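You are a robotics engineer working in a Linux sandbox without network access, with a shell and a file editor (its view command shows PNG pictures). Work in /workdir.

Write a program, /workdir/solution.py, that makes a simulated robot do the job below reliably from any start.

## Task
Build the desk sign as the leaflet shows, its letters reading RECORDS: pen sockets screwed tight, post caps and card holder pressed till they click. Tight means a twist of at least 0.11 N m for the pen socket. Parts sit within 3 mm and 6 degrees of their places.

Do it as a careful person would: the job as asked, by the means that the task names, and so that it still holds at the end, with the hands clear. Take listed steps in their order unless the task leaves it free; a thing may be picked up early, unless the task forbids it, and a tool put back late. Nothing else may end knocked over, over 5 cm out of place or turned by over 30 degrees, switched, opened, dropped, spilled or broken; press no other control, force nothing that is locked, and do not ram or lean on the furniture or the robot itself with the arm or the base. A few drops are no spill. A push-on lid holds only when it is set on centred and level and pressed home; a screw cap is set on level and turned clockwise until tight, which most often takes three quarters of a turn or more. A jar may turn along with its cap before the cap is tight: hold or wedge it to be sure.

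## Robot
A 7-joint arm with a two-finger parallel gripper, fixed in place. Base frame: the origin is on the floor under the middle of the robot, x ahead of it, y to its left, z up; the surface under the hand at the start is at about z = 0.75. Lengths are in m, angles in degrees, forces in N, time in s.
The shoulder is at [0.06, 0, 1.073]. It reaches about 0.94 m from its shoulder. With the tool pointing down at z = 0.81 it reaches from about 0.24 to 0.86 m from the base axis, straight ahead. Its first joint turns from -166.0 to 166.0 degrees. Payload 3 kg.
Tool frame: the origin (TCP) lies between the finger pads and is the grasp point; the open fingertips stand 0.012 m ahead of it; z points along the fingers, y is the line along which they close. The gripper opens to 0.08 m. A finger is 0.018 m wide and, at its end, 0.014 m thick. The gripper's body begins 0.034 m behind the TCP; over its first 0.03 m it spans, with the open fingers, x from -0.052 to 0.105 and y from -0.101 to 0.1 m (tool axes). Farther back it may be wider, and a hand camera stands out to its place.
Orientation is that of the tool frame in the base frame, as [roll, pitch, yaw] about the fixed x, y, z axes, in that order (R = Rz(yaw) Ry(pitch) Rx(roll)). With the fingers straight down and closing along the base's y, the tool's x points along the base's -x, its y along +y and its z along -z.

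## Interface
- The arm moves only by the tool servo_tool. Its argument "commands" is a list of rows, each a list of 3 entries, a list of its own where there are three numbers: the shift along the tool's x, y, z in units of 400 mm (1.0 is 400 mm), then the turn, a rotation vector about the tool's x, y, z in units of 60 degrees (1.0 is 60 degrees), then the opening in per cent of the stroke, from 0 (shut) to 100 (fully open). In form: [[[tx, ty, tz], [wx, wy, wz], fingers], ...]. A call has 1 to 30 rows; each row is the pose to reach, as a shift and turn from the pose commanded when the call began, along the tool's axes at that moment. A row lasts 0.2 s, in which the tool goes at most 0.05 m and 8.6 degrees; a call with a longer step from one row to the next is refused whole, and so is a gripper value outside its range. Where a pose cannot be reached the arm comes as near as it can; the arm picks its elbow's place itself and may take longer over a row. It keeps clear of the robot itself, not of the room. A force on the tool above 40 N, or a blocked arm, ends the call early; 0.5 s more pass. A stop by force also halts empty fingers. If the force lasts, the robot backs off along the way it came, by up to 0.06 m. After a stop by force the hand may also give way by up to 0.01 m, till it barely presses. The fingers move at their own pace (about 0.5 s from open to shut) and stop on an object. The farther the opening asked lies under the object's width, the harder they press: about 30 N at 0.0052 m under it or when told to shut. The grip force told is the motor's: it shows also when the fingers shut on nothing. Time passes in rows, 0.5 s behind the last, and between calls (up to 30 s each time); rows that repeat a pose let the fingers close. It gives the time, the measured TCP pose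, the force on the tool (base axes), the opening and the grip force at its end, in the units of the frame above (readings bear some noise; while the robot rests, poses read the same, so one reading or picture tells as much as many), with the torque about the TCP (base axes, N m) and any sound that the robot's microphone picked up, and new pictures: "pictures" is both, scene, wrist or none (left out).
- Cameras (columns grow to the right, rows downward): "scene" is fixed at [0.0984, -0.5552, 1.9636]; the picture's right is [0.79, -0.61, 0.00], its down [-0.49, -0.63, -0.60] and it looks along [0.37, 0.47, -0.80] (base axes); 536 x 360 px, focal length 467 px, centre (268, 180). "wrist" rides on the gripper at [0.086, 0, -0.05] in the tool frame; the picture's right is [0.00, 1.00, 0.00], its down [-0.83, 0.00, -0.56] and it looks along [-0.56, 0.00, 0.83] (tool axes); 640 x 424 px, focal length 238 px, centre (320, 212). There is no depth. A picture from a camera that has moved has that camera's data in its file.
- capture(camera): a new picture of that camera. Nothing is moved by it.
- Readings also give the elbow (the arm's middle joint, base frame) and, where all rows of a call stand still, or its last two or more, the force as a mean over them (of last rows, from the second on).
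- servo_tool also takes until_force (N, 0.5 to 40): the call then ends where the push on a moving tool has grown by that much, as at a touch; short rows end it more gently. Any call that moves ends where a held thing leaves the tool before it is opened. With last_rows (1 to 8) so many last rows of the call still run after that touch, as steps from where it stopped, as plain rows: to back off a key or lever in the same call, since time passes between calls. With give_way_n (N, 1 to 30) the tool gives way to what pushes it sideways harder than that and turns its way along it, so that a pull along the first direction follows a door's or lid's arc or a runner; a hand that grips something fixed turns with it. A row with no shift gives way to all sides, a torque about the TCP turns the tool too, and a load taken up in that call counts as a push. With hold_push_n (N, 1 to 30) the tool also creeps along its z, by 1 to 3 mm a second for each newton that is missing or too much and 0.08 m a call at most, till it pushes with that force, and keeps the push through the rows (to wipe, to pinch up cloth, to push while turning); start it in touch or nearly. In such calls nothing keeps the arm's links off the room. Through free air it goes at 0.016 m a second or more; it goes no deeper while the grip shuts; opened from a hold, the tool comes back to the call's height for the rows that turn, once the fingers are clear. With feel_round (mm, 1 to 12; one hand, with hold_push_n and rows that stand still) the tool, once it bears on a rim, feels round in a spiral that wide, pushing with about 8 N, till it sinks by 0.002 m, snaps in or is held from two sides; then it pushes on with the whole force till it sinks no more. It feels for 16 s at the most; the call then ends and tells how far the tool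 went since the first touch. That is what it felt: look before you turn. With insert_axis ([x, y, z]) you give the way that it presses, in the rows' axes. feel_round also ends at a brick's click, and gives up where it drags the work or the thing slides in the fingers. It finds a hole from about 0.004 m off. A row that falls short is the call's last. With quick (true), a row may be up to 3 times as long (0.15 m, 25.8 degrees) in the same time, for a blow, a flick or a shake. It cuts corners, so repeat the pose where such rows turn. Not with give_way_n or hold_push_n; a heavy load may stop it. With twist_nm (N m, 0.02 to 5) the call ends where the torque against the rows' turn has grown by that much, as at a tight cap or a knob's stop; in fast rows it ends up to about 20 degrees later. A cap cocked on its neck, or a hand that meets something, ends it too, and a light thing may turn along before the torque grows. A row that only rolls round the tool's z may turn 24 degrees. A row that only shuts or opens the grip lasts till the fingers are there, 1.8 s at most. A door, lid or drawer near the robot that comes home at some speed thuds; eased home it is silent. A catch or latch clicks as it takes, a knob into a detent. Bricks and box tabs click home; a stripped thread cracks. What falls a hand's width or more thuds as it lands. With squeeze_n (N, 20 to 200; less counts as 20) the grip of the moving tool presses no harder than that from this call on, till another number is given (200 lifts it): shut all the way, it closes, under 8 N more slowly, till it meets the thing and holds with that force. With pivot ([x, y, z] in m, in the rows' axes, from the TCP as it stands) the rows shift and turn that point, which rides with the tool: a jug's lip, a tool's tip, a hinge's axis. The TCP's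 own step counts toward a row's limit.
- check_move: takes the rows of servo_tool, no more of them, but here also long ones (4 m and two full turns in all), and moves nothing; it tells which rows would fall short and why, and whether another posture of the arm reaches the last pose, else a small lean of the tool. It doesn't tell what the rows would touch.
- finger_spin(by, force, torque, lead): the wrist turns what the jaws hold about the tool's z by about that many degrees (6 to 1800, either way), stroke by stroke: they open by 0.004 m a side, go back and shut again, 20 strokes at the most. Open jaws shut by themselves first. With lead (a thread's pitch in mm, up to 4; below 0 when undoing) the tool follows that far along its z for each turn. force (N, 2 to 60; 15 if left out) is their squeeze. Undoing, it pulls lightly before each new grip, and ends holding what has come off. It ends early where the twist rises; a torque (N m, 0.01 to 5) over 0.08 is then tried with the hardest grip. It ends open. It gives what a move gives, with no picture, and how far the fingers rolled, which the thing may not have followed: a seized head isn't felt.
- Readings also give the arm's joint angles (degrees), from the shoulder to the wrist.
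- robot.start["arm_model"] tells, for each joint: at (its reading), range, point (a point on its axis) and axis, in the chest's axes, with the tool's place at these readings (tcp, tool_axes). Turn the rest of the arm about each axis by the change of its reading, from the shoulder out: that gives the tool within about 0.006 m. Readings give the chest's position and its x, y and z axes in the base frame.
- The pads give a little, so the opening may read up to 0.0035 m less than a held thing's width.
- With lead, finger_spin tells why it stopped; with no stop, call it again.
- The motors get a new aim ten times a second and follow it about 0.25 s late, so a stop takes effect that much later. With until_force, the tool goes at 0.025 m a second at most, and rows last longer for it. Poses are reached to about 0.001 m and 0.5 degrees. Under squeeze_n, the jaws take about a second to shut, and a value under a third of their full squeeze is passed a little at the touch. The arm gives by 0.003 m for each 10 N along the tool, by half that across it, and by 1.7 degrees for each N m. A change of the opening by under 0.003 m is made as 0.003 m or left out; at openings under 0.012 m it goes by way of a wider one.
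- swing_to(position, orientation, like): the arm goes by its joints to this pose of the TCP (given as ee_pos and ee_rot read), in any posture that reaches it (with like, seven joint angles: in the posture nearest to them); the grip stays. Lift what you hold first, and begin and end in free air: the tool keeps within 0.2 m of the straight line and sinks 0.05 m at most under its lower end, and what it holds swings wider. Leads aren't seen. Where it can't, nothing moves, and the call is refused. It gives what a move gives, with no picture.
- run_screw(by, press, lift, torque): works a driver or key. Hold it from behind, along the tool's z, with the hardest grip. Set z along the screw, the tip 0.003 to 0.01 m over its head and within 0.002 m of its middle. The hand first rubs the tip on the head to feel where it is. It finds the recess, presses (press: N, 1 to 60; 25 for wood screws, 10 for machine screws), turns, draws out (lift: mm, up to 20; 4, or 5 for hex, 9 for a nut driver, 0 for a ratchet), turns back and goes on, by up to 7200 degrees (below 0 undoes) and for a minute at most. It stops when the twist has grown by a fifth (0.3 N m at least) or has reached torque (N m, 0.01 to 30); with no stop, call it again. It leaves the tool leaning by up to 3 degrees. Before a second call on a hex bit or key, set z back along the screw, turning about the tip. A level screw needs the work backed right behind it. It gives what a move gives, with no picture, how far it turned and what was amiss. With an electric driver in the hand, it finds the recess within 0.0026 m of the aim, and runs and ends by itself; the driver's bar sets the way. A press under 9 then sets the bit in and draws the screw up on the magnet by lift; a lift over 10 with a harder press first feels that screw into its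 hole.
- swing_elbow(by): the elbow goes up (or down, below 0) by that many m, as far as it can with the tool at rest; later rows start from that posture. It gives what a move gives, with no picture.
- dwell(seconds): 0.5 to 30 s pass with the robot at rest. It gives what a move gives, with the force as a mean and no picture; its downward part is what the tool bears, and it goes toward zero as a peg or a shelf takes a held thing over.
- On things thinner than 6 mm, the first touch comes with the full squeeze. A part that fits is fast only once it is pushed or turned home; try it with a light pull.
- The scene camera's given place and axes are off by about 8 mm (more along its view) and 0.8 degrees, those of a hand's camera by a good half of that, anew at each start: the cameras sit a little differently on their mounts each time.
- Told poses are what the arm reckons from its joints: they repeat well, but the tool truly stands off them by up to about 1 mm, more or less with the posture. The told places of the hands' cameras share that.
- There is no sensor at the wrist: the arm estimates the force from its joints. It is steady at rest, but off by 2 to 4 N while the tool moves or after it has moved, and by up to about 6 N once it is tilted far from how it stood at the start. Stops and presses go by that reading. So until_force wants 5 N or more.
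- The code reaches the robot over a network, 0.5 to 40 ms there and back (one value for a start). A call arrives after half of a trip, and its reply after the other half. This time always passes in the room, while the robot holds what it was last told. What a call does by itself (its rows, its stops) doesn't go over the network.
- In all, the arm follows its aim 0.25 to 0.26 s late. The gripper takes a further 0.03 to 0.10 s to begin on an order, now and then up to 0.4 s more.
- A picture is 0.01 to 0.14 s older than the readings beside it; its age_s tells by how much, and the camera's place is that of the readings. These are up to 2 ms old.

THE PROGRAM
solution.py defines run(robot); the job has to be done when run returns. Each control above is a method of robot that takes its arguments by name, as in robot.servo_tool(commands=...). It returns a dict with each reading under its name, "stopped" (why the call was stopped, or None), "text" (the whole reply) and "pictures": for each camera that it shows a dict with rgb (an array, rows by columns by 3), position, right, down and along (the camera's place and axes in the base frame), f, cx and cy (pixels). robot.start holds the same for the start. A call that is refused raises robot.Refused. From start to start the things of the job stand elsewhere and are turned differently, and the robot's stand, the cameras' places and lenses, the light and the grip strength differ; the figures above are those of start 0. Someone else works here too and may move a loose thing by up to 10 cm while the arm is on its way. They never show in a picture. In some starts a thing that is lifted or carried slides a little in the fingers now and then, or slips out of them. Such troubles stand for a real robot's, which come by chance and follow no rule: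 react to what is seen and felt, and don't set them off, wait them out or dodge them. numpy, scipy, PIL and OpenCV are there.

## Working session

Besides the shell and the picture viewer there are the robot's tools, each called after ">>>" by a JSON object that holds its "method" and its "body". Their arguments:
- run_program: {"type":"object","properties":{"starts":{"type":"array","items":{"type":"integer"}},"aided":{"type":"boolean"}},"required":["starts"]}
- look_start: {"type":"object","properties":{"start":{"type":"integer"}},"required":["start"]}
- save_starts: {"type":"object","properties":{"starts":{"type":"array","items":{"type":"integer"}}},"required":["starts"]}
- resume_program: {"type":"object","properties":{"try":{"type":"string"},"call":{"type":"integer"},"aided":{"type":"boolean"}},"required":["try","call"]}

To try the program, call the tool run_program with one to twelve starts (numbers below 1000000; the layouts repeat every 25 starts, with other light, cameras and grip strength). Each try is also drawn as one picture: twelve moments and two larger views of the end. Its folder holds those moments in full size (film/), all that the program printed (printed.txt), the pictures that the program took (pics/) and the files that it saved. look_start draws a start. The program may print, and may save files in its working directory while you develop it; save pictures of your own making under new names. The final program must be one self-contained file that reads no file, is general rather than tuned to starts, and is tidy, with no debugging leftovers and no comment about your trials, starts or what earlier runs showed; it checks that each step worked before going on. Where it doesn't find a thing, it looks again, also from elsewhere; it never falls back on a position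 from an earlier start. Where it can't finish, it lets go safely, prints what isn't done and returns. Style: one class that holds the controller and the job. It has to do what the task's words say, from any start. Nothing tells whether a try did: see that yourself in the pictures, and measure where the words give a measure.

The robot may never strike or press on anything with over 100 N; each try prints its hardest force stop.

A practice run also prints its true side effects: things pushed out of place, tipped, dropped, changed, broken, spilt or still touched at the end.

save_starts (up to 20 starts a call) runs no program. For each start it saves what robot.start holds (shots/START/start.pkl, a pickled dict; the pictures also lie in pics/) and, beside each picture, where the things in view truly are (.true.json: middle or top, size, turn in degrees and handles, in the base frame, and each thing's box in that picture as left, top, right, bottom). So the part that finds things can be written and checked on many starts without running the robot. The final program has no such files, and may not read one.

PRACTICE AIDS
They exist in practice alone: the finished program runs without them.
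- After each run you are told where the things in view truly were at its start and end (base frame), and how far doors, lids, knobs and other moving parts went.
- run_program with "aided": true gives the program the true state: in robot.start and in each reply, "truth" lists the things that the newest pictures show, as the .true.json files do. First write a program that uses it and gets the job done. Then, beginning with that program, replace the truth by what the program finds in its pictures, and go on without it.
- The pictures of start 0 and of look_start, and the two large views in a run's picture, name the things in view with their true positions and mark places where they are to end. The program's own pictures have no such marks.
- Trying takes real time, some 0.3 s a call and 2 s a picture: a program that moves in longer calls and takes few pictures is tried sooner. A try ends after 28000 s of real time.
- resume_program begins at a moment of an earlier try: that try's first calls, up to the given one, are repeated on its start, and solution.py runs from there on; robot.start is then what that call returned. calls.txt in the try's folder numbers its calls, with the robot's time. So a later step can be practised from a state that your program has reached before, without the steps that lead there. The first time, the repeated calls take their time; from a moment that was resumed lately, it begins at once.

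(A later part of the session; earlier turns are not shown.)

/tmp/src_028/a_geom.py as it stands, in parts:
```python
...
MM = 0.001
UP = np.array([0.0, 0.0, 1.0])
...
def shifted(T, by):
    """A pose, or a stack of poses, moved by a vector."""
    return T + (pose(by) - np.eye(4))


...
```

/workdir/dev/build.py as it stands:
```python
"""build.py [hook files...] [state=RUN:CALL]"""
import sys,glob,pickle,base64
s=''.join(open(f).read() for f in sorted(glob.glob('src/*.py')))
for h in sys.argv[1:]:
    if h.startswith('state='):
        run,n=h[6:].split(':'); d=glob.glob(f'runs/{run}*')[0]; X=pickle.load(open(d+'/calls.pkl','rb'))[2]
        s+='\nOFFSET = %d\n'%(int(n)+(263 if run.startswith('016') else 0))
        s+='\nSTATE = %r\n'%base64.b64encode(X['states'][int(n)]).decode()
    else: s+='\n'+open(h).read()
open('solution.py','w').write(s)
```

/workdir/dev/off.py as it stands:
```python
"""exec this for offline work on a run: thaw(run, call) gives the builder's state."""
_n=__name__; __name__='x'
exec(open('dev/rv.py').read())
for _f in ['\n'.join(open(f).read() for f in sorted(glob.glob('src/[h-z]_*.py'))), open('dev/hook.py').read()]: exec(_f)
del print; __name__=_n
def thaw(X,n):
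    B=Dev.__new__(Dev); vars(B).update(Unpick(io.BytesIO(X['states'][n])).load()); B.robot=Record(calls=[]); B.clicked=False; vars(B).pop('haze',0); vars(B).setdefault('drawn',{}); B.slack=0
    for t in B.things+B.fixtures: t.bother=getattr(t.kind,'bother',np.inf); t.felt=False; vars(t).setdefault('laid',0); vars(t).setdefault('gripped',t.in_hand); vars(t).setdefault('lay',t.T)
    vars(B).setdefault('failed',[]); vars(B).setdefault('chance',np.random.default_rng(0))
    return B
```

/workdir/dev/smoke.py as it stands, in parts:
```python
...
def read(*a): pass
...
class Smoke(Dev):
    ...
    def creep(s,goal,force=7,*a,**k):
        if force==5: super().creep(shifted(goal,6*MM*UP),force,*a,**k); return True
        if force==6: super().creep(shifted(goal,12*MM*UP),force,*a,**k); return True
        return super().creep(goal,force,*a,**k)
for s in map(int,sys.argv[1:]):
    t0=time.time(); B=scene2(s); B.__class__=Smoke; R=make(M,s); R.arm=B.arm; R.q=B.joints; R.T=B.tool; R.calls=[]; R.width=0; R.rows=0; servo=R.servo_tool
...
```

```bash
cd /workdir && cat src/e_arm.py src/h_motion.py
```

```text
# ---------------------------------------------------------------- the arm

CAMERA = pose((0.086, 0, -0.05)) @ turn('y', -34.2) @ turn('z', 90)     # on the hand, as told
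FINGERTIP, WIDE = 12 * MM, 80 * MM
STRAIGHT = 30       # the elbow's angle at which the arm is all but stretched
HAND_BODY = np.vstack([
    box((-22, 22), (-102, 102), (-50, -34)), box((-27, 27), (-102, 102), (-70, -50)),
    box((-33, 33), (-102, 102), (-105, -70)), box((-45, 45), (-92, 92), (-155, -100)),
    box((-53, -20), (-32, 32), (-85, -43)), box((25, 85), (-9, 9), (-92, -58)), box((-17, 17), (-12, 12), (-28, 1), CAMERA)])
SHUT_FINGERS = np.vstack([box((-wide, wide), side * np.array(y), z) for side in (-1, 1) for wide, y, z in (
    (9.5, (0, 14.7), (-13, 12.3)), (11, (2.5, 21), (-21, -9)), (11, (2.5, 27), (-40, -21)))])
FACING = np.array([1.0, 0.0, 0.0])
OPEN_FINGERS = make_shape(      # their lines that face the camera, by y and z, and the side that is paler
    [edge_rows([9, side * y0, z0], [9, side * y1, z1], FACING, FACING, HOLLOW, (0, side * paler, 0), 1.5)
     for side in (-1, 1) for y0, z0, y1, z1, paler in (
         (49.3, -5, 49.3, 9, 1), (54.4, -5, 54.4, 9, -1), (40.5, 9.7, 54, 9.7, 0), (47.4, -5.9, 40, -12.3, 1), (56.3, -6, 65, -19.5, -1))],
    [block(18, 108, -20, 10)])


def finger_boxes(gap):
    """The fingers at an opening, or at each of a list of openings."""
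    boxes = np.tile(SHUT_FINGERS, np.shape(gap) + (1, 1, 1))
    boxes[..., 1, 3] += np.multiply.outer(gap, np.sign(SHUT_FINGERS[:, 1, 3])) / 2
    return boxes


def arm_model(start):
    """The joints' axes and the tool's pose at the start readings, in the base frame."""
    model = start['arm_model']
    chest = pose(start['chest position'], Rotation.from_matrix(np.array(start['chest axes']).T).as_matrix())
    tool = pose(model['tcp'], Rotation.from_matrix(np.array(model['tool_axes']).T).as_matrix())
    axes = unit(np.array(model['axis'])) @ chest[:3, :3].T
    return Record(axes=axes, points=place(chest, model['point']), tool=chest @ tool,
                  skews=np.cross(axes[:, None], -np.eye(3)),
                  angles=np.array(model['at']), limits=np.array(model['range']).T)


def forward(arm, q):
    """For a stack of joint angles: the tool's poses, the joints' axes and points on them."""
    R, p = np.tile(np.eye(3), (len(q), 1, 1)), np.zeros((len(q), 3))
    axes, points = [], []
    for angle, axis, K, point in zip(np.radians(q - arm.angles).T, arm.axes, arm.skews, arm.points):
        axes.append(R @ axis)
        points.append(R @ point + p)
        R = R @ (np.eye(3) + np.sin(angle)[:, None, None] * K + (1 - np.cos(angle))[:, None, None] * (K @ K))
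        p = points[-1] - R @ point
    T = np.tile(np.eye(4), (len(q), 1, 1))
    T[:, :3, :3], T[:, :3, 3] = R, p
    return T @ arm.tool, np.stack(axes, 1), np.stack(points, 1)


def follow(arm, q, paths):
    """The joint angles along paths (step, path, 4, 4) with the least joint motion, and the miss."""
    q, trail, miss = np.array(q, float), [], 0.0
    for goals in paths:
        for _ in range(3):
            T, axes, points = forward(arm, q)
            error = np.c_[goals[:, :3, 3] - T[:, :3, 3],
                          0.5 * np.cross(T[:, :3, :3], goals[:, :3, :3], axis=1).sum(2)]
            J = np.concatenate([np.cross(axes, T[:, None, :3, 3] - points), axes], 2)
            step = (J @ np.linalg.solve(J.swapaxes(1, 2) @ J + 1e-4 * np.eye(6), error[..., None]))[..., 0]
            q = q + np.degrees(step) / np.maximum(np.abs(step).max(1, keepdims=True) / np.radians(25), 1)
            q[:, 3] = np.maximum(q[:, 3], STRAIGHT)
        trail.append(q)
        miss = np.maximum(miss, norm(error))
    return np.array(trail), miss


def joint_room(arm, q):
    """How many degrees the joints are from their ends, and elbow and wrist from being straight."""
    room = np.minimum(q - arm.limits[0], arm.limits[1] - q).min(-1)
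    return np.minimum(room, np.minimum(q[..., 3] - STRAIGHT, q[..., 5] - 6))


def arm_clearance(arm, q, boxes):
    """The least gap of the forearm and wrist, taken as balls, to the boxes."""
    T, axes, points = forward(arm, q)
    elbow, wrist, along, side = points[:, 3], points[:, 4], axes[:, 4], axes[:, 5]
    housing = [T[:, :3, 3] - back * T[:, :3, 2] for back in (0.16, 0.19, 0.22, 0.245)]
    balls = [(elbow, 0.10), (wrist - 0.33 * along, 0.08), (wrist - 0.25 * along, 0.07), (wrist, 0.058),
             ((wrist + housing[1]) / 2, 0.06)] + [(centre, 0.052) for centre in housing]
    balls += [(wrist + 0.072 * side - back * along, 0.058) for back in (0, 0.06, 0.12, 0.18)]
    centres, radii = zip(*balls)
    return (point_gaps(np.stack(centres, 1), boxes).min(2) - radii).min(1)


def yaw_and_lean(T):
    """A hand pose as the yaw of the upright hand and the turn that then leans it."""
    axis = np.cross(-UP, T[:3, 2])
    lean = unit(axis) * np.arctan2(norm(axis), -T[2, 2])
    yaw = heading(-Rotation.from_rotvec(-lean).apply(T[:3, 0]))
    return yaw, turn('z', -yaw)[:3, :3] @ lean


def blend(A, B, shares, long_way=False):
    """Poses between two poses of the hand: straight in place, even in yaw and in lean."""
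    (yaw_a, lean_a), (yaw_b, lean_b) = yaw_and_lean(A), yaw_and_lean(B)
    swing = wrap(yaw_b - yaw_a)
    swing -= long_way * np.copysign(360, swing)
    shares = np.asarray(shares, float)[:, None]
    R = (Rotation.from_rotvec((yaw_a + shares * swing) * UP, degrees=True)
         * Rotation.from_rotvec(lean_a + shares * (lean_b - lean_a)) * Rotation.from_rotvec([0, np.pi, 0]))
    out = np.tile(np.eye(4), (len(shares), 1, 1))
    out[:, :3, :3], out[:, :3, 3] = R.as_matrix(), A[:3, 3] + shares * (B[:3, 3] - A[:3, 3])
    return out


def waypoints(A, B, long_way=False, stride=0.035, swing=7.0):
    """The poses from A (left out) to B, at most stride and swing apart."""
    rough = blend(A, B, np.linspace(0, 1, 9), long_way)
    angle = 8 * max(norm(turn_between(a, b)) for a, b in zip(rough, rough[1:]))
    count = max(1, int(np.ceil(max(norm(B[:3, 3] - A[:3, 3]) / stride, angle / swing))))
    return blend(A, B, np.arange(1, count + 1) / count, long_way)


def postures(arm, tools):
    """Joint angles for each tool pose with the elbow up, and how much room the joints have."""
    paths, seeds = [], []
    for T in tools:
        bearing = heading(T[:3, 3] - arm.points[0])
        yaw = bearing + np.clip(wrap(yaw_and_lean(T)[0] - bearing - 45), -160, 160) + 45
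        seeds.append([bearing, 25, 0, 120, 0, 35, bearing - yaw])
        paths.append(blend(hand(T[:3, 3], yaw), T, [0, 0, 0.2, 0.4, 0.6, 0.8, 1, 1]))
    paths = np.array(paths).swapaxes(0, 1)
    q = follow(arm, seeds, paths[:-1])[0][-1]
    (q,), miss = follow(arm, q, paths[-1:])
    q = wrap(q - arm.limits.mean(0)) + arm.limits.mean(0)
    return q, np.where(miss < 0.002, joint_room(arm, q), -99)


# ---------------------------------------------------------------- the controller and the job

TOUR = [((0, -170), (0, -230)), ((-230, -130), (-200, -230)), ((-380, -90), (-400, -200)), ((-380, 80), (-410, 0)),
        ((-380, 170), (-390, 180)), ((-280, 170), (-280, 170)), ((-260, 50), (-230, -10)), ((260, 50), (230, -10)),
        ((280, 190), (270, 180)), ((380, 190), (380, 190)), ((380, 60), (410, 0)), ((380, -90), (400, -190)),
        ((230, -110), (200, -200))]     # seen from the plinth (mm): where the camera looks, and from where
SAG = 25 * MM       # how far a carried part may have slid down in the fingers unnoticed


class Trouble(Exception):
    """A step did not go as it should."""


class SignBuilder:
    def __init__(self, robot):
        self.robot = robot
        self.arm = arm_model(robot.start)
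        self.opening = WIDE                 # what the fingers were last told
        self.mount = np.eye(4)              # the camera's true pose, from its told one
        self.site = None                    # where the plinth stood at first
        self.plinth, self.trays = None, []
        self.drawn = {}                     # the trays that were drawn forward, with where they stood
        self.fixtures = []                  # plinth, trays and leaflet
        self.things = []                    # the parts, as far as they are found
        self.held = None
        self.seated = {}                    # by seat, the parts that are home
        self.tried = []                     # the seats that a part was brought to
        self.fastened = set()               # the seats where a part was screwed tight or clicked
        self.lost = []                      # the parts that weren't where they seemed to be
        self.failed = []                    # the poses of the hand in which it failed to take a part
        self.last = None                    # the part that was handled last
        self.slack = 0.0                    # how much of the margin round things is given up in a tight place
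        self.clicked = False
        self.chance = np.random.default_rng(0)
        self.gains = np.ones(3)             # what makes the camera's colours true
        self.note(robot.start)

    # ------------------------------------------------------------ moving

    def note(self, reply):
        self.reply, self.gap = reply, reply['finger_gap']
        self.joints = np.array(reply['joint angles'])
        self.clicked |= any(sound in str(reply.get('heard')) for sound in ('click', 'snap'))
        self.tool = pose(reply['ee_pos'], Rotation.from_euler('xyz', reply['ee_rot'], degrees=True).as_matrix())
        if self.held:
            self.held.T = self.tool @ self.held.in_hand

    def send(self, poses, **options):
        """One call that takes the hand through the poses; gives why it stopped early, if so."""
        steps = inverse(self.tool) @ np.array(poses)
        turns = Rotation.from_matrix(steps[:, :3, :3]).as_rotvec(degrees=True)
        rows = [[(step[:3, 3] / 0.4).tolist(), (angle / 60).tolist(), float(100 * self.opening / WIDE)]
                for step, angle in zip(steps, turns)]
        self.note(self.robot.servo_tool(commands=rows, **options))
        if self.held and self.gap < max(self.held.width - 4.5 * MM, 1 * MM):
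            thing, self.held = self.held, None
            self.forget(thing)
            raise Trouble(f'the {thing.kind.name} slipped out')
        return self.reply['stopped']

    def settle(self, goal, within, tries=2):
        """Takes up what the hand is off its goal."""
        for _ in range(tries):
            if not same_pose(goal, self.tool, within / MM, within / MM / 2):
                self.send([*waypoints(self.tool, goal), goal])

    def follow_path(self, path):
        for k in range(0, len(path), 22):
            some = path[k:k + 22]
            if self.send([*some, some[-1]]):
                raise Trouble(f"the arm was {self.reply['stopped']}")
            if norm((some[-1] - self.tool)[:3, 3]) > 15 * MM:
                raise Trouble('the arm fell short')

    def creep(self, goal, force=7, stride=1.5 * MM, **options):
        """Goes slowly to the goal; tells whether it met something on the way."""
        path = waypoints(self.tool, goal, stride=stride, swing=1.0)
        return any(self.send(path[k:k + 30], until_force=force, **options) for k in range(0, len(path), 30))

    def ease_off(self):
        """Takes back the push with which the hand bears down."""
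        if self.reply['ft_force'][2] > 4:
            self.send([shifted(self.tool, 0.45 * MM * self.reply['ft_force'][2] * UP)] * 2)

    def rise(self, by, stride=0.02):
        self.ease_off()
        self.follow_path(waypoints(self.tool, shifted(self.tool, by * UP), stride=stride))

    def blockers(self, *left_out):
        """The boxes of everything that stands on the desk or is in the hand."""
        things = [thing for thing in self.fixtures + self.things if thing not in left_out]
        return np.vstack([moved_boxes(self.site, SURROUNDINGS[1:]), boxes_of(*things)])

    def world(self, *left_out):
        """The boxes that the hand has to keep clear of: also under the caps, and where a lost part was."""
        eaves = [moved_boxes(thing.T, block(25, 25, -64, 0)) for thing in self.seated.values() if thing.kind is CAP]
        ghosts = [thing for kind in filter(self.missing, PARTS)
                  for thing in [thing for thing in self.lost if thing.kind is kind][-self.missing(kind):]]
        boxes = np.vstack([self.blockers(self.held, *left_out), boxes_of(*ghosts), *eaves])
        boxes[:, 3, :3] = np.maximum(boxes[:, 3, :3] - self.slack, 2.5 * MM)
        return np.vstack([moved_boxes(self.site, SURROUNDINGS[:1]), boxes])

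    def haze(self, less=0):
        """The layer over the desk in which parts that aren't found may stand."""
        height = max([70] + [kind.size[2] / MM + 30 for kind in filter(self.missing, PARTS)])
        return block(3000, 3000, 0, height - less, self.site)

    def load_boxes(self):
        return moved_boxes(self.held.in_hand, self.held.kind.boxes) if self.held else NO_BOXES

    def movers(self):
        """The boxes of the hand and of what it holds, in the tool's frame."""
        return np.vstack([HAND_BODY, finger_boxes(max(self.gap, self.opening)), self.load_boxes()])

    def crossings(self, goal):
        """The stops on the ways across to a goal: level ones from low to high, then ones that draw a stretched arm in."""
        ends = (self.tool, goal)
        for height in max(goal[2, 3], self.tool[2, 3]) + np.array([0, 1, 2, 3, 4, 5, 6, 8, 10, 13, 16, 20]) * 0.015:
            a, b = (shifted(T, (height - T[2, 3]) * UP) for T in ends)
            yield [a, b]
            yield [a, *(hand(T[:3, 3], yaw_and_lean(T)[0]) for T in (a, b)), b]
        for lifts, height in itertools.product(itertools.product((0.09, 0.04, 0), repeat=2), (0.2, 0.3)):
            a, b = (shifted(T, lift * UP) for T, lift in zip(ends, lifts))
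            drawn_in = [T[:2, 3] * min(0.7 / norm(T[:2, 3]), 1) for T in ends]
            yield [a, *(hand([*p, DESK + height], yaw_and_lean(T)[0]) for p, T in zip(drawn_in, ends)), b]

    def route(self, goal):
        """The first way up and across that is clear and within the joints' range; it ends over the goal."""
        world, movers, haze, sagged = self.world(), self.movers(), NO_BOXES, NO_BOXES
        if norm((goal - self.tool)[:2, 3]) > 0.12:
            haze, sagged = self.haze(), moved_boxes(pose(-SAG * self.tool[2, :3]), self.load_boxes())
        for stops, long_way in itertools.product(self.crossings(goal), (False, True)):
            legs = [(p, q, 2 * k == len(stops)) for k, (p, q) in enumerate(zip([self.tool, *stops], stops))]
            if all(clearance(moved_boxes(waypoints(p, q, long_way and main, 0.015), np.vstack([movers, sagged]) if main else movers),
                             np.vstack([world, haze]) if main else world, 8 * MM).min() >= 8 * MM for p, q, main in legs[1:]):
                path = [T for p, q, main in legs if not np.allclose(p, q, atol=1e-4) for T in waypoints(p, q, long_way and main)]
                trail, miss = follow(self.arm, [self.joints], np.array([*path, *waypoints(stops[-1], goal)])[:, None])
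                room = joint_room(self.arm, np.vstack([self.joints, trail[:, 0]]))
                if miss < 0.003 and room.min() >= min(0, room[0] - 0.5) and arm_clearance(self.arm, trail[:, 0], world).min() > 0:
                    return path
        return None

    def raise_elbow(self):
        """Brings the elbow back up where it has drifted aside."""
        upright = postures(self.arm, [self.tool])[0]
        sunk = forward(self.arm, upright)[2][0, 3, 2] - forward(self.arm, self.joints[None])[2][0, 3, 2]
        if sunk > 0.015:
            self.note(self.robot.swing_elbow(by=float(sunk)))

    def regroup(self):
        """Takes the hand to the front of the desk, and the arm into its usual posture if it has turned over."""
        if abs(self.joints[2]) > 90:
            shoulder = self.arm.points[0]
            high = hand(shoulder + 0.53 * unit((self.tool[:3, 3] - shoulder) * [1, 1, 0]), yaw_and_lean(self.tool)[0])
            self.follow_path(self.route(high) or [])
            if norm((high - self.tool)[:2, 3]) < 15 * MM:
                self.note(self.robot.swing_to(position=self.reply['ee_pos'], orientation=self.reply['ee_rot'],
                                              like=postures(self.arm, [self.tool])[0][0].tolist()))
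        self.follow_path(self.route(self.site @ hand((0, -0.2, 0.25), 90)) or [])
        self.raise_elbow()

    def travel(self, goal, within=2 * MM):
        path = self.route(goal)
        if path is None:
            self.regroup()
            path = self.route(goal)
        if path is None:
            raise Trouble('the arm has no clear way there')
        if norm((goal - self.tool)[:2, 3]) > 0.05 or norm(turn_between(self.tool, goal)) > 20:
            self.follow_path(path)
            self.raise_elbow()
            path = []
        over = path[-1] if path else self.tool
        self.follow_path(path + list(waypoints(over, goal)) * bool(norm((goal - over)[:3, 3]) > 1 * MM))
        self.settle(goal, within)

    def strains(self, tools, opening, world, others, *room):
        """What each pose of the hand costs: in the world and for the joints, then by each of the others."""
        costs = np.zeros((1 + len(others), len(tools)))
        costs[0], opening = tightness(tools, opening, world, *room), np.broadcast_to(opening, len(tools))
        free = np.flatnonzero(np.isfinite(costs[0]))
        if len(free):
            rough = (tools[free, :3] * [20, 20, 20, 100]).round().reshape(len(free), -1)
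            _, some, like = np.unique(rough + 0.0, axis=0, return_index=True, return_inverse=True)
            q, spare = postures(self.arm, tools[free[some]])
            above = follow(self.arm, q, [shifted(tools[free[some]], 0.05 * k * UP) for k in (1, 2)])[0][-1]
            spare = np.minimum(spare, joint_room(self.arm, above))
            costs[0, free] += np.where(spare > 4, 2 * np.maximum(1 - spare / 20, 0) ** 2, np.inf)[like.ravel()]
            for cost, boxes in zip(costs, [world, *others]):
                cost[free] += np.where(arm_clearance(self.arm, q, boxes) > 8 * MM, 0, np.inf)[like.ravel()]
            for cost, boxes in zip(costs[1:], others):
                cost[free] += tightness(tools[free], opening[free], boxes, *room)
        return costs

    def strain(self, tools, opening, world, *room):
        return self.strains(tools, opening, world, [], *room)[0]

    # ------------------------------------------------------------ looking

    def snap(self):
        view = make_view(self.robot.capture(camera='wrist')['pictures']['wrist'], self.tool, self.gap)
        view.T, view.gains = view.told @ self.mount, self.gains
        return view

    def look_at(self, point, eye, yaw=None, tilt=-15):
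        """A picture of the point from the eye, or from as near to it as the hand gets."""
        inward = unit((self.arm.points[0] - eye) * [1, 1, 0])
        moves = np.array([back * inward + up * UP for back in (0, 0.03, 0.06, 0.1, 0.15)
                          for up in (0, 0.025, 0.05, 0.08, 0.12)])
        now = yaw_and_lean(self.tool)[0] if yaw is None else yaw
        angles = np.array(list(itertools.product(range(-180, 180, 15), range(-30, 31, 15))))
        tools = np.tile([hand((0, 0, 0), now + a, b) for a, b in angles], (len(moves), 1, 1, 1))
        tools[..., :3, 3] = eye + moves[:, None] - (tools @ CAMERA)[..., :3, 3]
        sight = unit(np.einsum('mi,maij->maj', point - eye - moves, (tools @ CAMERA)[..., :3, :3]))
        cost = (norm(moves)[:, None] / 0.03 + (norm(sight - unit(np.array([0, -0.15, 1]))) / 0.4) ** 4
                + np.abs(angles[:, 0]) / (120 if yaw is None else 30) + np.abs(angles[:, 1] - tilt) / 30)
        world = self.world()
        cost += 5 * np.array([hidden(eye + move, point[None], world, -2 * MM) for move in moves])
        order = np.argsort(cost.ravel())[:1500]
        tools, cost = tools.reshape(-1, 4, 4)[order], cost.ravel()[order]
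        world = np.vstack([world, self.haze(40)])
        best = (np.inf, None)
        for k in range(0, len(cost), 50):
            if cost[k] < best[0]:
                total = cost[k:k + 50] + self.strain(tools[k:k + 50], WIDE, world, 20 * MM, 10 * MM)
                best = min(best, (total.min(), k + total.argmin()), key=lambda pair: pair[0])
        if best[1] is None:
            raise Trouble('the hand cannot get a look there')
        if not self.held:
            self.opening = WIDE
        self.travel(tools[best[1]], 6 * MM)
        return self.snap()

    def look_near(self, frame, point, eye, **how):
        """As look_at, with the places in mm in some frame."""
        return self.look_at(place(frame, np.array(point) * MM), place(frame, np.array(eye) * MM), **how)
```

```bash
cd /workdir && python - <<'E'
p='dev/smoke.py'; s=open(p).read()
s=s.replace("""        return super().creep(goal,force,*a,**k)
""","""        if sys._getframe(1).f_code.co_name=='insert': super().creep(shifted(goal,6*MM*UP),force,*a,**k); return True
        return super().creep(goal,force,*a,**k)
""")
open(p,'w').write(s)
E
export OMP_NUM_THREADS=1; (python dev/smoke.py 0 7 > /tmp/s1.txt 2>&1 &) ; python dev/smoke.py 12 23; sleep 15; cat /tmp/s1.txt; sed -n 250,316p src/j_job.py
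```

```text
12 25 takes 2 slides, 680 s moving, cpu 31: the sign is built
23 13 takes 3 slides, 432 s moving, cpu 22: no clip pot is to be seen; no clip pot is to be seen; no clip pot is to be seen; no clip pot is to be seen; no clip pot is to be seen; not done: clip pot, card pack, letter R, letter E, letter C, letter O, letter R, letter D, letter S, red pen, blue pen
0 26 takes 5 slides, 778 s moving, cpu 46: the sign is built
        thing, self.held = self.held, None
        thing.T = self.tool @ thing.in_hand
        self.set_fingers(self.gap + PLAY + 1.5 * MM)
        self.rise(max(corners(boxes_of(thing))[:, 2].max() - self.tool[2, 3], 0) + 30 * MM, 10 * MM)

    def slide(self, move):
        """Draws a part or a tray along with the fingertips."""
        thing, tool, self.opening = move.things[0], move.tool, move.opening
        is_tray, before = thing in self.trays, middle(thing)
        self.travel(shifted(tool, 25 * MM * UP), 1 * MM)
        if not is_tray:
            self.make_sure_of(thing, self.snap())
            tool = shifted(tool, middle(thing) - before)
        self.settle(shifted(tool, 15 * MM * UP), 1 * MM, 1)
        if move.rakes:
            self.creep(tool, 9, 3 * MM)
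            end = shifted(self.tool, move.by + 4 * MM * unit(move.by))
            for _ in range(12 if is_tray else 1):       # a tray may catch on the desk, and come free again
                left = norm((end - self.tool)[:3, 3])
                if not self.creep(end, 12, (1.5 if is_tray else 3) * MM) or norm((end - self.tool)[:3, 3]) > left - 1 * MM:
                    break
            shift_all(move.things, move.by)
        elif self.creep(shifted(tool, -6 * MM * UP), 5, 1 * MM):
            push = dict(hold_push_n=22 if is_tray else 7, insert_axis=(-self.tool[2, :3]).tolist())
            self.send([self.tool] * 6, **push)
            self.send(waypoints(self.tool, shifted(self.tool, move.by), stride=6 * MM), **push)
            shift_all(move.things, move.by)
        self.rise(0.05)
        if is_tray:
            self.drawn.setdefault(thing, before)
            self.follow_up(thing, [self.look_near(thing.T, (0, 0, 0), (0, -40, 260))])
        else:
            self.make_sure_of(thing, self.snap(), 20)

    def free_spots(self, reach):
        """Points of the bare desk in front, up to reach (mm) aside: first those with room that are handy."""
        spots = place(self.site, np.array([(x, y, 0) for x in range(-reach, reach + 1, 40) for y in (-180, -220, -260)]) * MM)
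        room = np.minimum(point_gaps(spots, self.world()[1:]).min(1), 0.09)
        cramped = np.maximum(0.56 - norm(spots[:, :2]), 0)
        return spots[np.argsort(cramped - room + 0.02 * norm(spots - self.tool[:3, 3]) + (room < 0.05))]

    def resting_place(self, rest, reach):
        """Where on the free desk to let the held thing go, turned for the next grip, and how it then rests."""
        thing, world, opening = self.held, self.world(), self.gap + PLAY
        _, side, flat = lay_down(thing, rest.side)
        best = (np.inf, None)
        for rank, spot in enumerate(self.free_spots(reach)[:24:2]):
            stands = pose(spot) @ spins(15)
            tools = stands @ side @ inverse(thing.in_hand)
            cost = self.strain(tools, opening, world, 4 * MM, -2 * MM) / 2 + rank / 4
            cost += np.array([norm(turn_between(self.tool, T)) for T in tools]) / 180
            cost += np.minimum(self.strain(stands @ rest.side.T @ rest.grip, opening, world), 20)
            best = min(best, (cost.min(), stands[cost.argmin()]), key=lambda pair: pair[0])
            if best[0] < rank / 4 + 1:
                break
        if best[1] is None:
            raise Trouble(f'the {thing.kind.name} cannot be put down so')
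        return best[1] @ side, best[1] @ flat

    def put_aside(self, rest, reach=400):
        """Puts the held thing down on the free desk."""
        thing = self.held
        for _ in range(3):
            goal, flat = self.resting_place(rest, reach)
            self.carry(shifted(goal, 14 * MM * UP), 14 * MM)
            self.check_hold(self.snap())
            if norm(turn_between(thing.T, goal)) < 6:
```

```bash
cd /workdir && cat /tmp/s1.txt; tail -12 /tmp/smoke23.txt | cut -c1-200; cat dev/t7.py | head -30; cat dev/t28.py; python dev/build.py dev/hook.py dev/x41.py
```

```text
0 26 takes 5 slides, 778 s moving, cpu 46: the sign is built
7 24 takes 1 slides, 618 s moving, cpu 27: the sign is built
PRINT no clip pot is to be seen
STEP #199 9 clip pot  
PRINT no clip pot is to be seen
STEP #201 9 clip pot  
PRINT no clip pot is to be seen
STEP #203 9 clip pot  
PRINT no clip pot is to be seen
STEP #205 9 clip pot  
PRINT no clip pot is to be seen
  SLIDE #207 tray (324.4 -104.4 -0.0 | -0.0 0.0 -0.0) by [ -0. 120.   0.] tool (324.4 -242.4 16.0 | 180.0 -15.0 -90.0) cost 7.6
   follow #216 tray 0.90 [0.0 0.0 0.0 | 0.0 0.0 0.0]
PRINT not done: clip pot, card pack, letter R, letter E, letter C, letter O, letter R, letter D, letter S, red pen, blue pen
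# best possible margin of a straddling grip on the hard things, by kind of obstacle
_n2=__name__; __name__='y'
exec(open('dev/t6.py').read()); __name__=_n2
def scene2(s):
    if os.path.exists(f'v/state{s}.pkl'):
        return thaw({'states':{0:open(f'v/state{s}.pkl','rb').read()}},0)
    return scene(s)
def tools_of(t,P):
    c=middle(t); R=(Rotation.from_euler('z',P[:,:1],degrees=True)*Rotation.from_euler('x',P[:,2:3],degrees=True)*Rotation.from_euler('y',180-P[:,1:2],degrees=True)).as_matrix()
    T=np.tile(np.eye(4),(len(P),1,1)); T[:,:3,:3]=R; T[:,:3,3]=c-np.einsum('nij,nj->ni',R,np.c_[P[:,3],0*P[:,3],P[:,4]]*MM); return T
def margins(B,t,P,groups):
    T=tools_of(t,P); ax=np.abs(T[:,:3,1]@t.T[:3,2]); op=np.minimum(48*ax+22*np.sqrt(1-ax**2),(22+30*ax)/np.sqrt(1-ax**2+1e-6))*MM+PLAY
    fb=moved_boxes(T,finger_boxes(op)); hb=moved_boxes(T,HAND_BODY); out={}
    for n,g in groups.items():
        out['f:'+n]=clearance(fb,g,.02)/MM+3; out['b:'+n]=clearance(hb,g,.02)/MM
    q,sp=postures(B.arm,T); w=forward(B.arm,q)[0]; out['ik']=np.where(sp>-90,sp,-10-norm((w-T)[:,:3,3])/MM)
    out['arm']=arm_clearance(B.arm,q,np.vstack(list(groups.values())))/MM
    return T,op,out
LO,HI=np.array([-999,-60,-20,-6,-4]),np.array([999,60,20,6,9])
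def optimise(B,t,groups):
    r=np.random.default_rng(0); P=r.uniform([0,*LO[1:]],[360,*HI[1:]],(1500,5)); sc=np.array([20,12,8,4,4.])
    for it in range(7):
        T,op,m=margins(B,t,P,groups); v=np.min(list(m.values()),0); o=np.argsort(-v)
        if it==6: break
        el=P[o[:60 if it<3 else 15]]; P=np.vstack([el,np.clip(el[r.integers(len(el),size=600)]+r.normal(size=(600,5))*sc*.65**it,LO,HI)])
    k=o[0]; return v[k],P[k],op[k],{n:round(float(x[k]),0) for n,x in m.items() if x[k]<v[k]+2.5}
if __name__=='__main__':
  for s in map(int,sys.argv[1:]):
    B=scene2(s)
    for t in B.loose(SOCKET):
"""t28.py RUN... : the survey's search again, against the truth"""
exec(open('dev/off.py').read())
import json
for r in sys.argv[1:]:
    start,calls,X=load_run(r); n0=min(X['states']); B=thaw(X,n0); P=B.site; lay=int(r.split('start')[1])%25
    views=[view_of(calls,n,B.mount) for n in range(16,n0+1) if calls[n-1][0]=='capture' and 'wrist' in calls[n-1][2]['pictures']]
    for v in views: v.gains=B.gains
    B.things=[]; B.balance(views); t0=time.time(); B.search(views,PARTS)
    tr=json.load(open(f'shots/{lay}/pics/000_scene.true.json'))['things']; C=np.array([t['centre'] for t in tr])
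    print(r,'%.0fs'%(time.time()-t0),'missing',[(k.name,B.missing(k)) for k in PARTS if B.missing(k)],'odd',[(t.kind.name,'%.2f'%t.score,brief(t.T,P)) for t in B.things if norm(C-middle(t)).min()>.007 and t.kind not in (SOCKET,CAP,HOLDER)],'low',[(t.kind.name,'%.2f'%t.score) for t in B.things if t.score<.55 and t.kind not in (PLATE,)],flush=True)
```

>>> {"method": "run_program", "body": {"starts": [0,3,5,11,20,25,28,45], "aided": true}}

```text
start 0: the program ran to its end; ended at 959 s after 450 calls; force stops 0; side effects: none; picture: runs/030_start0/film.png
truly, at the start (base frame, m): sign plinth middle [0.635, 0.06, 0.766], turned -90.0 degrees; letter block middle [0.565, 0.415, 0.78], turned -90.0 degrees; letter block middle [0.786, 0.411, 0.772], turned 80.0 degrees; letter block middle [0.565, 0.295, 0.78], turned -90.0 degrees; letter block middle [0.565, 0.475, 0.78], turned -90.0 degrees; letter block middle [0.63, 0.325, 0.78], turned -90.0 degrees; letter block middle [0.63, 0.445, 0.78], turned -90.0 degrees; letter block middle [0.416, 0.268, 0.772], turned -98.0 degrees; grooved post middle [0.698, 0.48, 0.802], turned -90.0 degrees; grooved post middle [0.698, 0.425, 0.802], turned -90.0 degrees; name plate middle [0.75, 0.385, 0.788], turned -90.0 degrees; red desk pen middle [0.734, -0.363, 0.834], turned -90.0 degrees; blue desk pen middle [0.735, -0.303, 0.834], turned -90.0 degrees; clip pot middle [0.642, -0.209, 0.781], turned -18.0 degrees; card pack middle [0.735, -0.2, 0.794], turned -90.0 degrees; violet inkpot middle [0.604, -0.275, 0.791], turned -15.0 degrees
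truly, at the end (base frame, m): sign plinth middle [0.634, 0.059, 0.766], turned -90.0 degrees; letter block middle [0.565, 0.415, 0.78], turned -90.0 degrees; letter block middle [0.786, 0.411, 0.772], turned 80.0 degrees; letter block middle [0.565, 0.295, 0.78], turned -90.0 degrees; letter block middle [0.565, 0.475, 0.78], turned -90.0 degrees; letter block middle [0.63, 0.325, 0.78], turned -90.0 degrees; letter block middle [0.63, 0.445, 0.78], turned -90.0 degrees; letter block middle [0.416, 0.268, 0.772], turned -98.0 degrees; grooved post middle [0.698, 0.48, 0.802], turned -90.0 degrees; grooved post middle [0.698, 0.425, 0.802], turned -90.0 degrees; name plate middle [0.75, 0.385, 0.788], turned -90.0 degrees; red desk pen middle [0.628, -0.013, 0.854], turned 60.0 degrees; blue desk pen middle [0.627, -0.067, 0.854], turned 163.0 degrees; clip pot middle [0.467, 0.041, 0.767], turned -82.0 degrees; card pack middle [0.665, -0.16, 0.813], turned -96.0 degrees; violet inkpot middle [0.475, -0.291, 0.78], turned -38.0 degrees
a tray cannot be pushed back; a tray cannot be pushed back; calls 450 cpu 83

start 3: the program ran to its end; ended at 939 s after 445 calls; force stops 0; side effects: none; picture: runs/030_start3/film.png
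truly, at the start (base frame, m): sign plinth middle [0.585, -0.04, 0.766], turned -90.0 degrees; letter block middle [0.515, 0.315, 0.78], turned -90.0 degrees; letter block middle [0.58, 0.285, 0.78], turned -90.0 degrees; letter block middle [0.515, 0.195, 0.78], turned -90.0 degrees; letter block middle [0.515, 0.375, 0.78], turned -90.0 degrees; letter block middle [0.58, 0.225, 0.78], turned -90.0 degrees; letter block middle [0.743, 0.242, 0.772], turned 99.0 degrees; letter block middle [0.414, 0.253, 0.772], turned -159.0 degrees; grooved post middle [0.648, 0.38, 0.802], turned -90.0 degrees; grooved post middle [0.648, 0.325, 0.802], turned -90.0 degrees; name plate middle [0.7, 0.285, 0.788], turned -90.0 degrees; red desk pen middle [0.684, -0.463, 0.834], turned -90.0 degrees; blue desk pen middle [0.685, -0.403, 0.834], turned -90.0 degrees; clip pot middle [0.525, -0.46, 0.781], turned -90.0 degrees; card pack middle [0.685, -0.3, 0.794], turned -90.0 degrees; violet inkpot middle [0.499, -0.389, 0.791], turned -161.0 degrees
truly, at the end (base frame, m): sign plinth middle [0.584, -0.041, 0.766], turned -90.0 degrees; letter block middle [0.515, 0.315, 0.78], turned -90.0 degrees; letter block middle [0.58, 0.285, 0.78], turned -90.0 degrees; letter block middle [0.515, 0.195, 0.78], turned -90.0 degrees; letter block middle [0.515, 0.375, 0.78], turned -90.0 degrees; letter block middle [0.58, 0.225, 0.78], turned -90.0 degrees; letter block middle [0.743, 0.242, 0.772], turned 99.0 degrees; letter block middle [0.414, 0.253, 0.772], turned -159.0 degrees; grooved post middle [0.648, 0.38, 0.802], turned -90.0 degrees; grooved post middle [0.648, 0.325, 0.802], turned -90.0 degrees; name plate middle [0.7, 0.285, 0.788], turned -90.0 degrees; red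 desk pen middle [0.578, -0.115, 0.854], turned -61.0 degrees; blue desk pen middle [0.578, -0.169, 0.854], turned 60.0 degrees; clip pot middle [0.408, -0.462, 0.781], turned -90.0 degrees; card pack middle [0.568, -0.302, 0.794], turned -90.0 degrees; violet inkpot middle [0.382, -0.39, 0.791], turned -161.0 degrees
a tray cannot be pushed back; a tray cannot be pushed back; calls 445 cpu 61

start 5: the program ran to its end; ended at 1058 s after 507 calls; force stops 0; side effects: none; picture: runs/030_start5/film.png
truly, at the start (base frame, m): sign plinth middle [0.685, -0.04, 0.766], turned -90.0 degrees; letter block middle [0.615, 0.315, 0.78], turned -90.0 degrees; letter block middle [0.835, 0.281, 0.772], turned -91.0 degrees; letter block middle [0.615, 0.195, 0.78], turned -90.0 degrees; letter block middle [0.615, 0.375, 0.78], turned -90.0 degrees; letter block middle [0.68, 0.225, 0.78], turned -90.0 degrees; letter block middle [0.68, 0.345, 0.78], turned -90.0 degrees; letter block middle [0.508, 0.185, 0.772], turned -53.0 degrees; grooved post middle [0.748, 0.38, 0.802], turned -90.0 degrees; grooved post middle [0.748, 0.325, 0.802], turned -90.0 degrees; name plate middle [0.8, 0.285, 0.788], turned -90.0 degrees; red desk pen middle [0.784, -0.463, 0.834], turned -90.0 degrees; blue desk pen middle [0.785, -0.403, 0.834], turned -90.0 degrees; clip pot middle [0.625, -0.46, 0.781], turned -90.0 degrees; card pack middle [0.785, -0.3, 0.794], turned -90.0 degrees; violet inkpot middle [0.589, -0.411, 0.791], turned 73.0 degrees
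truly, at the end (base frame, m): sign plinth middle [0.683, -0.043, 0.766], turned -91.0 degrees; letter block middle [0.615, 0.315, 0.78], turned -90.0 degrees; letter block middle [0.835, 0.281, 0.772], turned -91.0 degrees; letter block middle [0.615, 0.195, 0.78], turned -90.0 degrees; letter block middle [0.615, 0.375, 0.78], turned -90.0 degrees; letter block middle [0.68, 0.225, 0.78], turned -90.0 degrees; letter block middle [0.68, 0.345, 0.78], turned -90.0 degrees; letter block middle [0.508, 0.185, 0.772], turned -53.0 degrees; grooved post middle [0.748, 0.38, 0.802], turned -90.0 degrees; grooved post middle [0.748, 0.325, 0.802], turned -90.0 degrees; name plate middle [0.8, 0.285, 0.788], turned -90.0 degrees; red desk pen middle [0.678, -0.115, 0.854], turned 90.0 degrees; blue desk pen middle [0.676, -0.17, 0.854], turned 94.0 degrees; clip pot middle [0.506, -0.462, 0.781], turned -90.0 degrees; card pack middle [0.666, -0.302, 0.794], turned -90.0 degrees; violet inkpot middle [0.47, -0.413, 0.791], turned 73.0 degrees
the pen socket is not where it was; a tray cannot be pushed back; a tray cannot be pushed back; calls 507 cpu 70

start 11: the program ran to its end; ended at 948 s after 449 calls; force stops 0; side effects: none; picture: runs/030_start11/film.png
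truly, at the start (base frame, m): sign plinth middle [0.585, 0.01, 0.766], turned -90.0 degrees; letter block middle [0.515, 0.365, 0.78], turned -90.0 degrees; letter block middle [0.738, 0.272, 0.772], turned -63.0 degrees; letter block middle [0.395, 0.237, 0.772], turned 99.0 degrees; letter block middle [0.746, 0.372, 0.772], turned -2.0 degrees; letter block middle [0.58, 0.275, 0.78], turned -90.0 degrees; letter block middle [0.58, 0.395, 0.78], turned -90.0 degrees; letter block middle [0.439, 0.298, 0.772], turned -119.0 degrees; grooved post middle [0.648, 0.43, 0.802], turned -90.0 degrees; grooved post middle [0.648, 0.375, 0.802], turned -90.0 degrees; name plate middle [0.7, 0.335, 0.788], turned -90.0 degrees; red desk pen middle [0.684, -0.413, 0.834], turned -90.0 degrees; blue desk pen middle [0.685, -0.353, 0.834], turned -90.0 degrees; clip pot middle [0.484, -0.389, 0.781], turned 61.0 degrees; card pack middle [0.685, -0.25, 0.794], turned -90.0 degrees; violet inkpot middle [0.499, -0.305, 0.791], turned 136.0 degrees
truly, at the end (base frame, m): sign plinth middle [0.584, 0.008, 0.766], turned -90.0 degrees; letter block middle [0.515, 0.365, 0.78], turned -90.0 degrees; letter block middle [0.738, 0.272, 0.772], turned -63.0 degrees; letter block middle [0.395, 0.237, 0.772], turned 99.0 degrees; letter block middle [0.746, 0.372, 0.772], turned -2.0 degrees; letter block middle [0.58, 0.275, 0.78], turned -90.0 degrees; letter block middle [0.58, 0.395, 0.78], turned -90.0 degrees; letter block middle [0.439, 0.298, 0.772], turned -119.0 degrees; grooved post middle [0.648, 0.43, 0.802], turned -90.0 degrees; grooved post middle [0.648, 0.375, 0.802], turned -90.0 degrees; name plate middle [0.7, 0.335, 0.788], turned -90.0 degrees; red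 desk pen middle [0.578, -0.065, 0.854], turned -120.0 degrees; blue desk pen middle [0.578, -0.118, 0.854], turned -58.0 degrees; clip pot middle [0.335, -0.391, 0.781], turned 59.0 degrees; card pack middle [0.54, -0.259, 0.794], turned -92.0 degrees; violet inkpot middle [0.352, -0.307, 0.791], turned 134.0 degrees
a tray cannot be pushed back; a tray cannot be pushed back; calls 449 cpu 60

start 20: the program ran to its end; ended at 1026 s after 514 calls; force stops 0; side effects: none; picture: runs/030_start20/film.png
truly, at the start (base frame, m): sign plinth middle [0.589, 0.005, 0.766], turned -89.0 degrees; letter block middle [0.515, 0.365, 0.78], turned -90.0 degrees; letter block middle [0.58, 0.335, 0.78], turned -90.0 degrees; letter block middle [0.439, 0.305, 0.772], turned -163.0 degrees; letter block middle [0.515, 0.425, 0.78], turned -90.0 degrees; letter block middle [0.738, 0.363, 0.772], turned -24.0 degrees; letter block middle [0.58, 0.395, 0.78], turned -90.0 degrees; letter block middle [0.356, 0.224, 0.772], turned -3.0 degrees; grooved post middle [0.648, 0.43, 0.802], turned -90.0 degrees; grooved post middle [0.648, 0.375, 0.802], turned -90.0 degrees; name plate middle [0.7, 0.335, 0.788], turned -90.0 degrees; red desk pen middle [0.684, -0.413, 0.834], turned -90.0 degrees; blue desk pen middle [0.685, -0.353, 0.834], turned -90.0 degrees; clip pot middle [0.489, -0.302, 0.781], turned -8.0 degrees; card pack middle [0.685, -0.25, 0.794], turned -90.0 degrees; violet inkpot middle [0.549, -0.364, 0.791], turned 88.0 degrees
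truly, at the end (base frame, m): sign plinth middle [0.588, 0.004, 0.766], turned -89.0 degrees; letter block middle [0.515, 0.365, 0.78], turned -90.0 degrees; letter block middle [0.58, 0.335, 0.78], turned -90.0 degrees; letter block middle [0.439, 0.305, 0.772], turned -163.0 degrees; letter block middle [0.515, 0.425, 0.78], turned -90.0 degrees; letter block middle [0.738, 0.363, 0.772], turned -24.0 degrees; letter block middle [0.58, 0.395, 0.78], turned -90.0 degrees; letter block middle [0.356, 0.224, 0.772], turned -3.0 degrees; grooved post middle [0.648, 0.43, 0.802], turned -90.0 degrees; grooved post middle [0.648, 0.375, 0.802], turned -90.0 degrees; name plate middle [0.7, 0.335, 0.788], turned -90.0 degrees; red desk pen middle [0.584, -0.068, 0.854], turned -149.0 degrees; blue desk pen middle [0.585, -0.122, 0.854], turned -132.0 degrees; clip pot middle [0.39, -0.314, 0.781], turned -6.0 degrees; card pack middle [0.583, -0.255, 0.794], turned -88.0 degrees; violet inkpot middle [0.451, -0.374, 0.791], turned 90.0 degrees
the pen socket is not where it was; a tray cannot be pushed back; a tray cannot be pushed back; calls 514 cpu 67

start 25: the program ran to its end; ended at 937 s after 451 calls; force stops 0; side effects: none; picture: runs/030_start25/film.png
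truly, at the start (base frame, m): sign plinth middle [0.635, 0.06, 0.766], turned -90.0 degrees; letter block middle [0.565, 0.415, 0.78], turned -90.0 degrees; letter block middle [0.786, 0.411, 0.772], turned 80.0 degrees; letter block middle [0.565, 0.295, 0.78], turned -90.0 degrees; letter block middle [0.565, 0.475, 0.78], turned -90.0 degrees; letter block middle [0.63, 0.325, 0.78], turned -90.0 degrees; letter block middle [0.63, 0.445, 0.78], turned -90.0 degrees; letter block middle [0.416, 0.269, 0.772], turned -98.0 degrees; grooved post middle [0.698, 0.48, 0.802], turned -90.0 degrees; grooved post middle [0.698, 0.425, 0.802], turned -90.0 degrees; name plate middle [0.75, 0.385, 0.788], turned -90.0 degrees; red desk pen middle [0.734, -0.363, 0.834], turned -90.0 degrees; blue desk pen middle [0.735, -0.303, 0.834], turned -90.0 degrees; clip pot middle [0.642, -0.209, 0.781], turned -18.0 degrees; card pack middle [0.735, -0.2, 0.794], turned -90.0 degrees; violet inkpot middle [0.604, -0.275, 0.791], turned -15.0 degrees
truly, at the end (base frame, m): sign plinth middle [0.634, 0.058, 0.766], turned -90.0 degrees; letter block middle [0.565, 0.415, 0.78], turned -90.0 degrees; letter block middle [0.786, 0.411, 0.772], turned 80.0 degrees; letter block middle [0.565, 0.295, 0.78], turned -90.0 degrees; letter block middle [0.565, 0.475, 0.78], turned -90.0 degrees; letter block middle [0.63, 0.325, 0.78], turned -90.0 degrees; letter block middle [0.63, 0.445, 0.78], turned -90.0 degrees; letter block middle [0.416, 0.269, 0.772], turned -98.0 degrees; grooved post middle [0.698, 0.48, 0.802], turned -90.0 degrees; grooved post middle [0.698, 0.425, 0.802], turned -90.0 degrees; name plate middle [0.75, 0.385, 0.788], turned -90.0 degrees; red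 desk pen middle [0.629, -0.015, 0.854], turned -151.0 degrees; blue desk pen middle [0.629, -0.068, 0.854], turned -14.0 degrees; clip pot middle [0.64, -0.214, 0.781], turned -18.0 degrees; card pack middle [0.732, -0.207, 0.794], turned -91.0 degrees; violet inkpot middle [0.601, -0.279, 0.791], turned -16.0 degrees
calls 451 cpu 64

start 28: the program ran to its end; ended at 952 s after 454 calls; force stops 0; side effects: none; picture: runs/030_start28/film.png
truly, at the start (base frame, m): sign plinth middle [0.585, -0.04, 0.766], turned -90.0 degrees; letter block middle [0.515, 0.315, 0.78], turned -90.0 degrees; letter block middle [0.58, 0.285, 0.78], turned -90.0 degrees; letter block middle [0.515, 0.195, 0.78], turned -90.0 degrees; letter block middle [0.515, 0.375, 0.78], turned -90.0 degrees; letter block middle [0.58, 0.225, 0.78], turned -90.0 degrees; letter block middle [0.743, 0.242, 0.772], turned 99.0 degrees; letter block middle [0.414, 0.253, 0.772], turned -158.0 degrees; grooved post middle [0.648, 0.38, 0.802], turned -90.0 degrees; grooved post middle [0.648, 0.325, 0.802], turned -90.0 degrees; name plate middle [0.7, 0.285, 0.788], turned -90.0 degrees; red desk pen middle [0.684, -0.463, 0.834], turned -90.0 degrees; blue desk pen middle [0.685, -0.403, 0.834], turned -90.0 degrees; clip pot middle [0.525, -0.46, 0.781], turned -90.0 degrees; card pack middle [0.685, -0.3, 0.794], turned -90.0 degrees; violet inkpot middle [0.499, -0.389, 0.791], turned -161.0 degrees
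truly, at the end (base frame, m): sign plinth middle [0.583, -0.042, 0.766], turned -91.0 degrees; letter block middle [0.515, 0.315, 0.78], turned -90.0 degrees; letter block middle [0.58, 0.285, 0.78], turned -90.0 degrees; letter block middle [0.515, 0.195, 0.78], turned -90.0 degrees; letter block middle [0.515, 0.375, 0.78], turned -90.0 degrees; letter block middle [0.58, 0.225, 0.78], turned -90.0 degrees; letter block middle [0.743, 0.242, 0.772], turned 99.0 degrees; letter block middle [0.414, 0.253, 0.772], turned -158.0 degrees; grooved post middle [0.648, 0.38, 0.802], turned -90.0 degrees; grooved post middle [0.648, 0.325, 0.802], turned -90.0 degrees; name plate middle [0.7, 0.285, 0.788], turned -90.0 degrees; red desk pen middle [0.576, -0.115, 0.854], turned -91.0 degrees; blue desk pen middle [0.575, -0.168, 0.854], turned 89.0 degrees; card pack middle [0.567, -0.302, 0.794], turned -90.0 degrees; post cap middle [0.622, 0.166, 0.771], turned -145.0 degrees; post cap middle [0.567, 0.171, 0.771], turned 121.0 degrees
a tray cannot be pushed back; a tray cannot be pushed back; calls 454 cpu 64

start 45: the program ran to its end; ended at 1748 s after 996 calls; force stops 0; side effects: none; picture: runs/030_start45/film.png
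truly, at the start (base frame, m): sign plinth middle [0.589, 0.005, 0.766], turned -89.0 degrees; letter block middle [0.515, 0.365, 0.78], turned -90.0 degrees; letter block middle [0.58, 0.335, 0.78], turned -90.0 degrees; letter block middle [0.439, 0.305, 0.772], turned -163.0 degrees; letter block middle [0.515, 0.425, 0.78], turned -90.0 degrees; letter block middle [0.738, 0.363, 0.772], turned -24.0 degrees; letter block middle [0.58, 0.395, 0.78], turned -90.0 degrees; letter block middle [0.356, 0.224, 0.772], turned -3.0 degrees; grooved post middle [0.648, 0.43, 0.802], turned -90.0 degrees; grooved post middle [0.648, 0.375, 0.802], turned -90.0 degrees; name plate middle [0.7, 0.335, 0.788], turned -90.0 degrees; red desk pen middle [0.684, -0.413, 0.834], turned -90.0 degrees; blue desk pen middle [0.685, -0.353, 0.834], turned -90.0 degrees; clip pot middle [0.489, -0.302, 0.781], turned -8.0 degrees; card pack middle [0.685, -0.25, 0.794], turned -90.0 degrees; violet inkpot middle [0.549, -0.364, 0.791], turned 88.0 degrees
truly, at the end (base frame, m): sign plinth middle [0.588, 0.003, 0.766], turned -89.0 degrees; letter block middle [0.515, 0.365, 0.78], turned -90.0 degrees; letter block middle [0.58, 0.335, 0.78], turned -90.0 degrees; letter block middle [0.439, 0.305, 0.772], turned -163.0 degrees; letter block middle [0.515, 0.425, 0.78], turned -90.0 degrees; letter block middle [0.738, 0.363, 0.772], turned -24.0 degrees; letter block middle [0.58, 0.395, 0.78], turned -90.0 degrees; letter block middle [0.356, 0.224, 0.772], turned -3.0 degrees; grooved post middle [0.648, 0.43, 0.802], turned -90.0 degrees; grooved post middle [0.648, 0.375, 0.802], turned -90.0 degrees; name plate middle [0.7, 0.335, 0.788], turned -90.0 degrees; red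 desk pen middle [0.583, -0.07, 0.854], turned -102.0 degrees; blue desk pen middle [0.585, -0.122, 0.854], turned 55.0 degrees; clip pot middle [0.37, -0.305, 0.781], turned -8.0 degrees; card pack middle [0.566, -0.253, 0.794], turned -90.0 degrees; violet inkpot middle [0.43, -0.367, 0.791], turned 89.0 degrees
no blue pen is to be seen; no blue pen is to be seen; no blue pen is to be seen; a tray cannot be pushed back; a tray cannot be pushed back; calls 996 cpu 193
```

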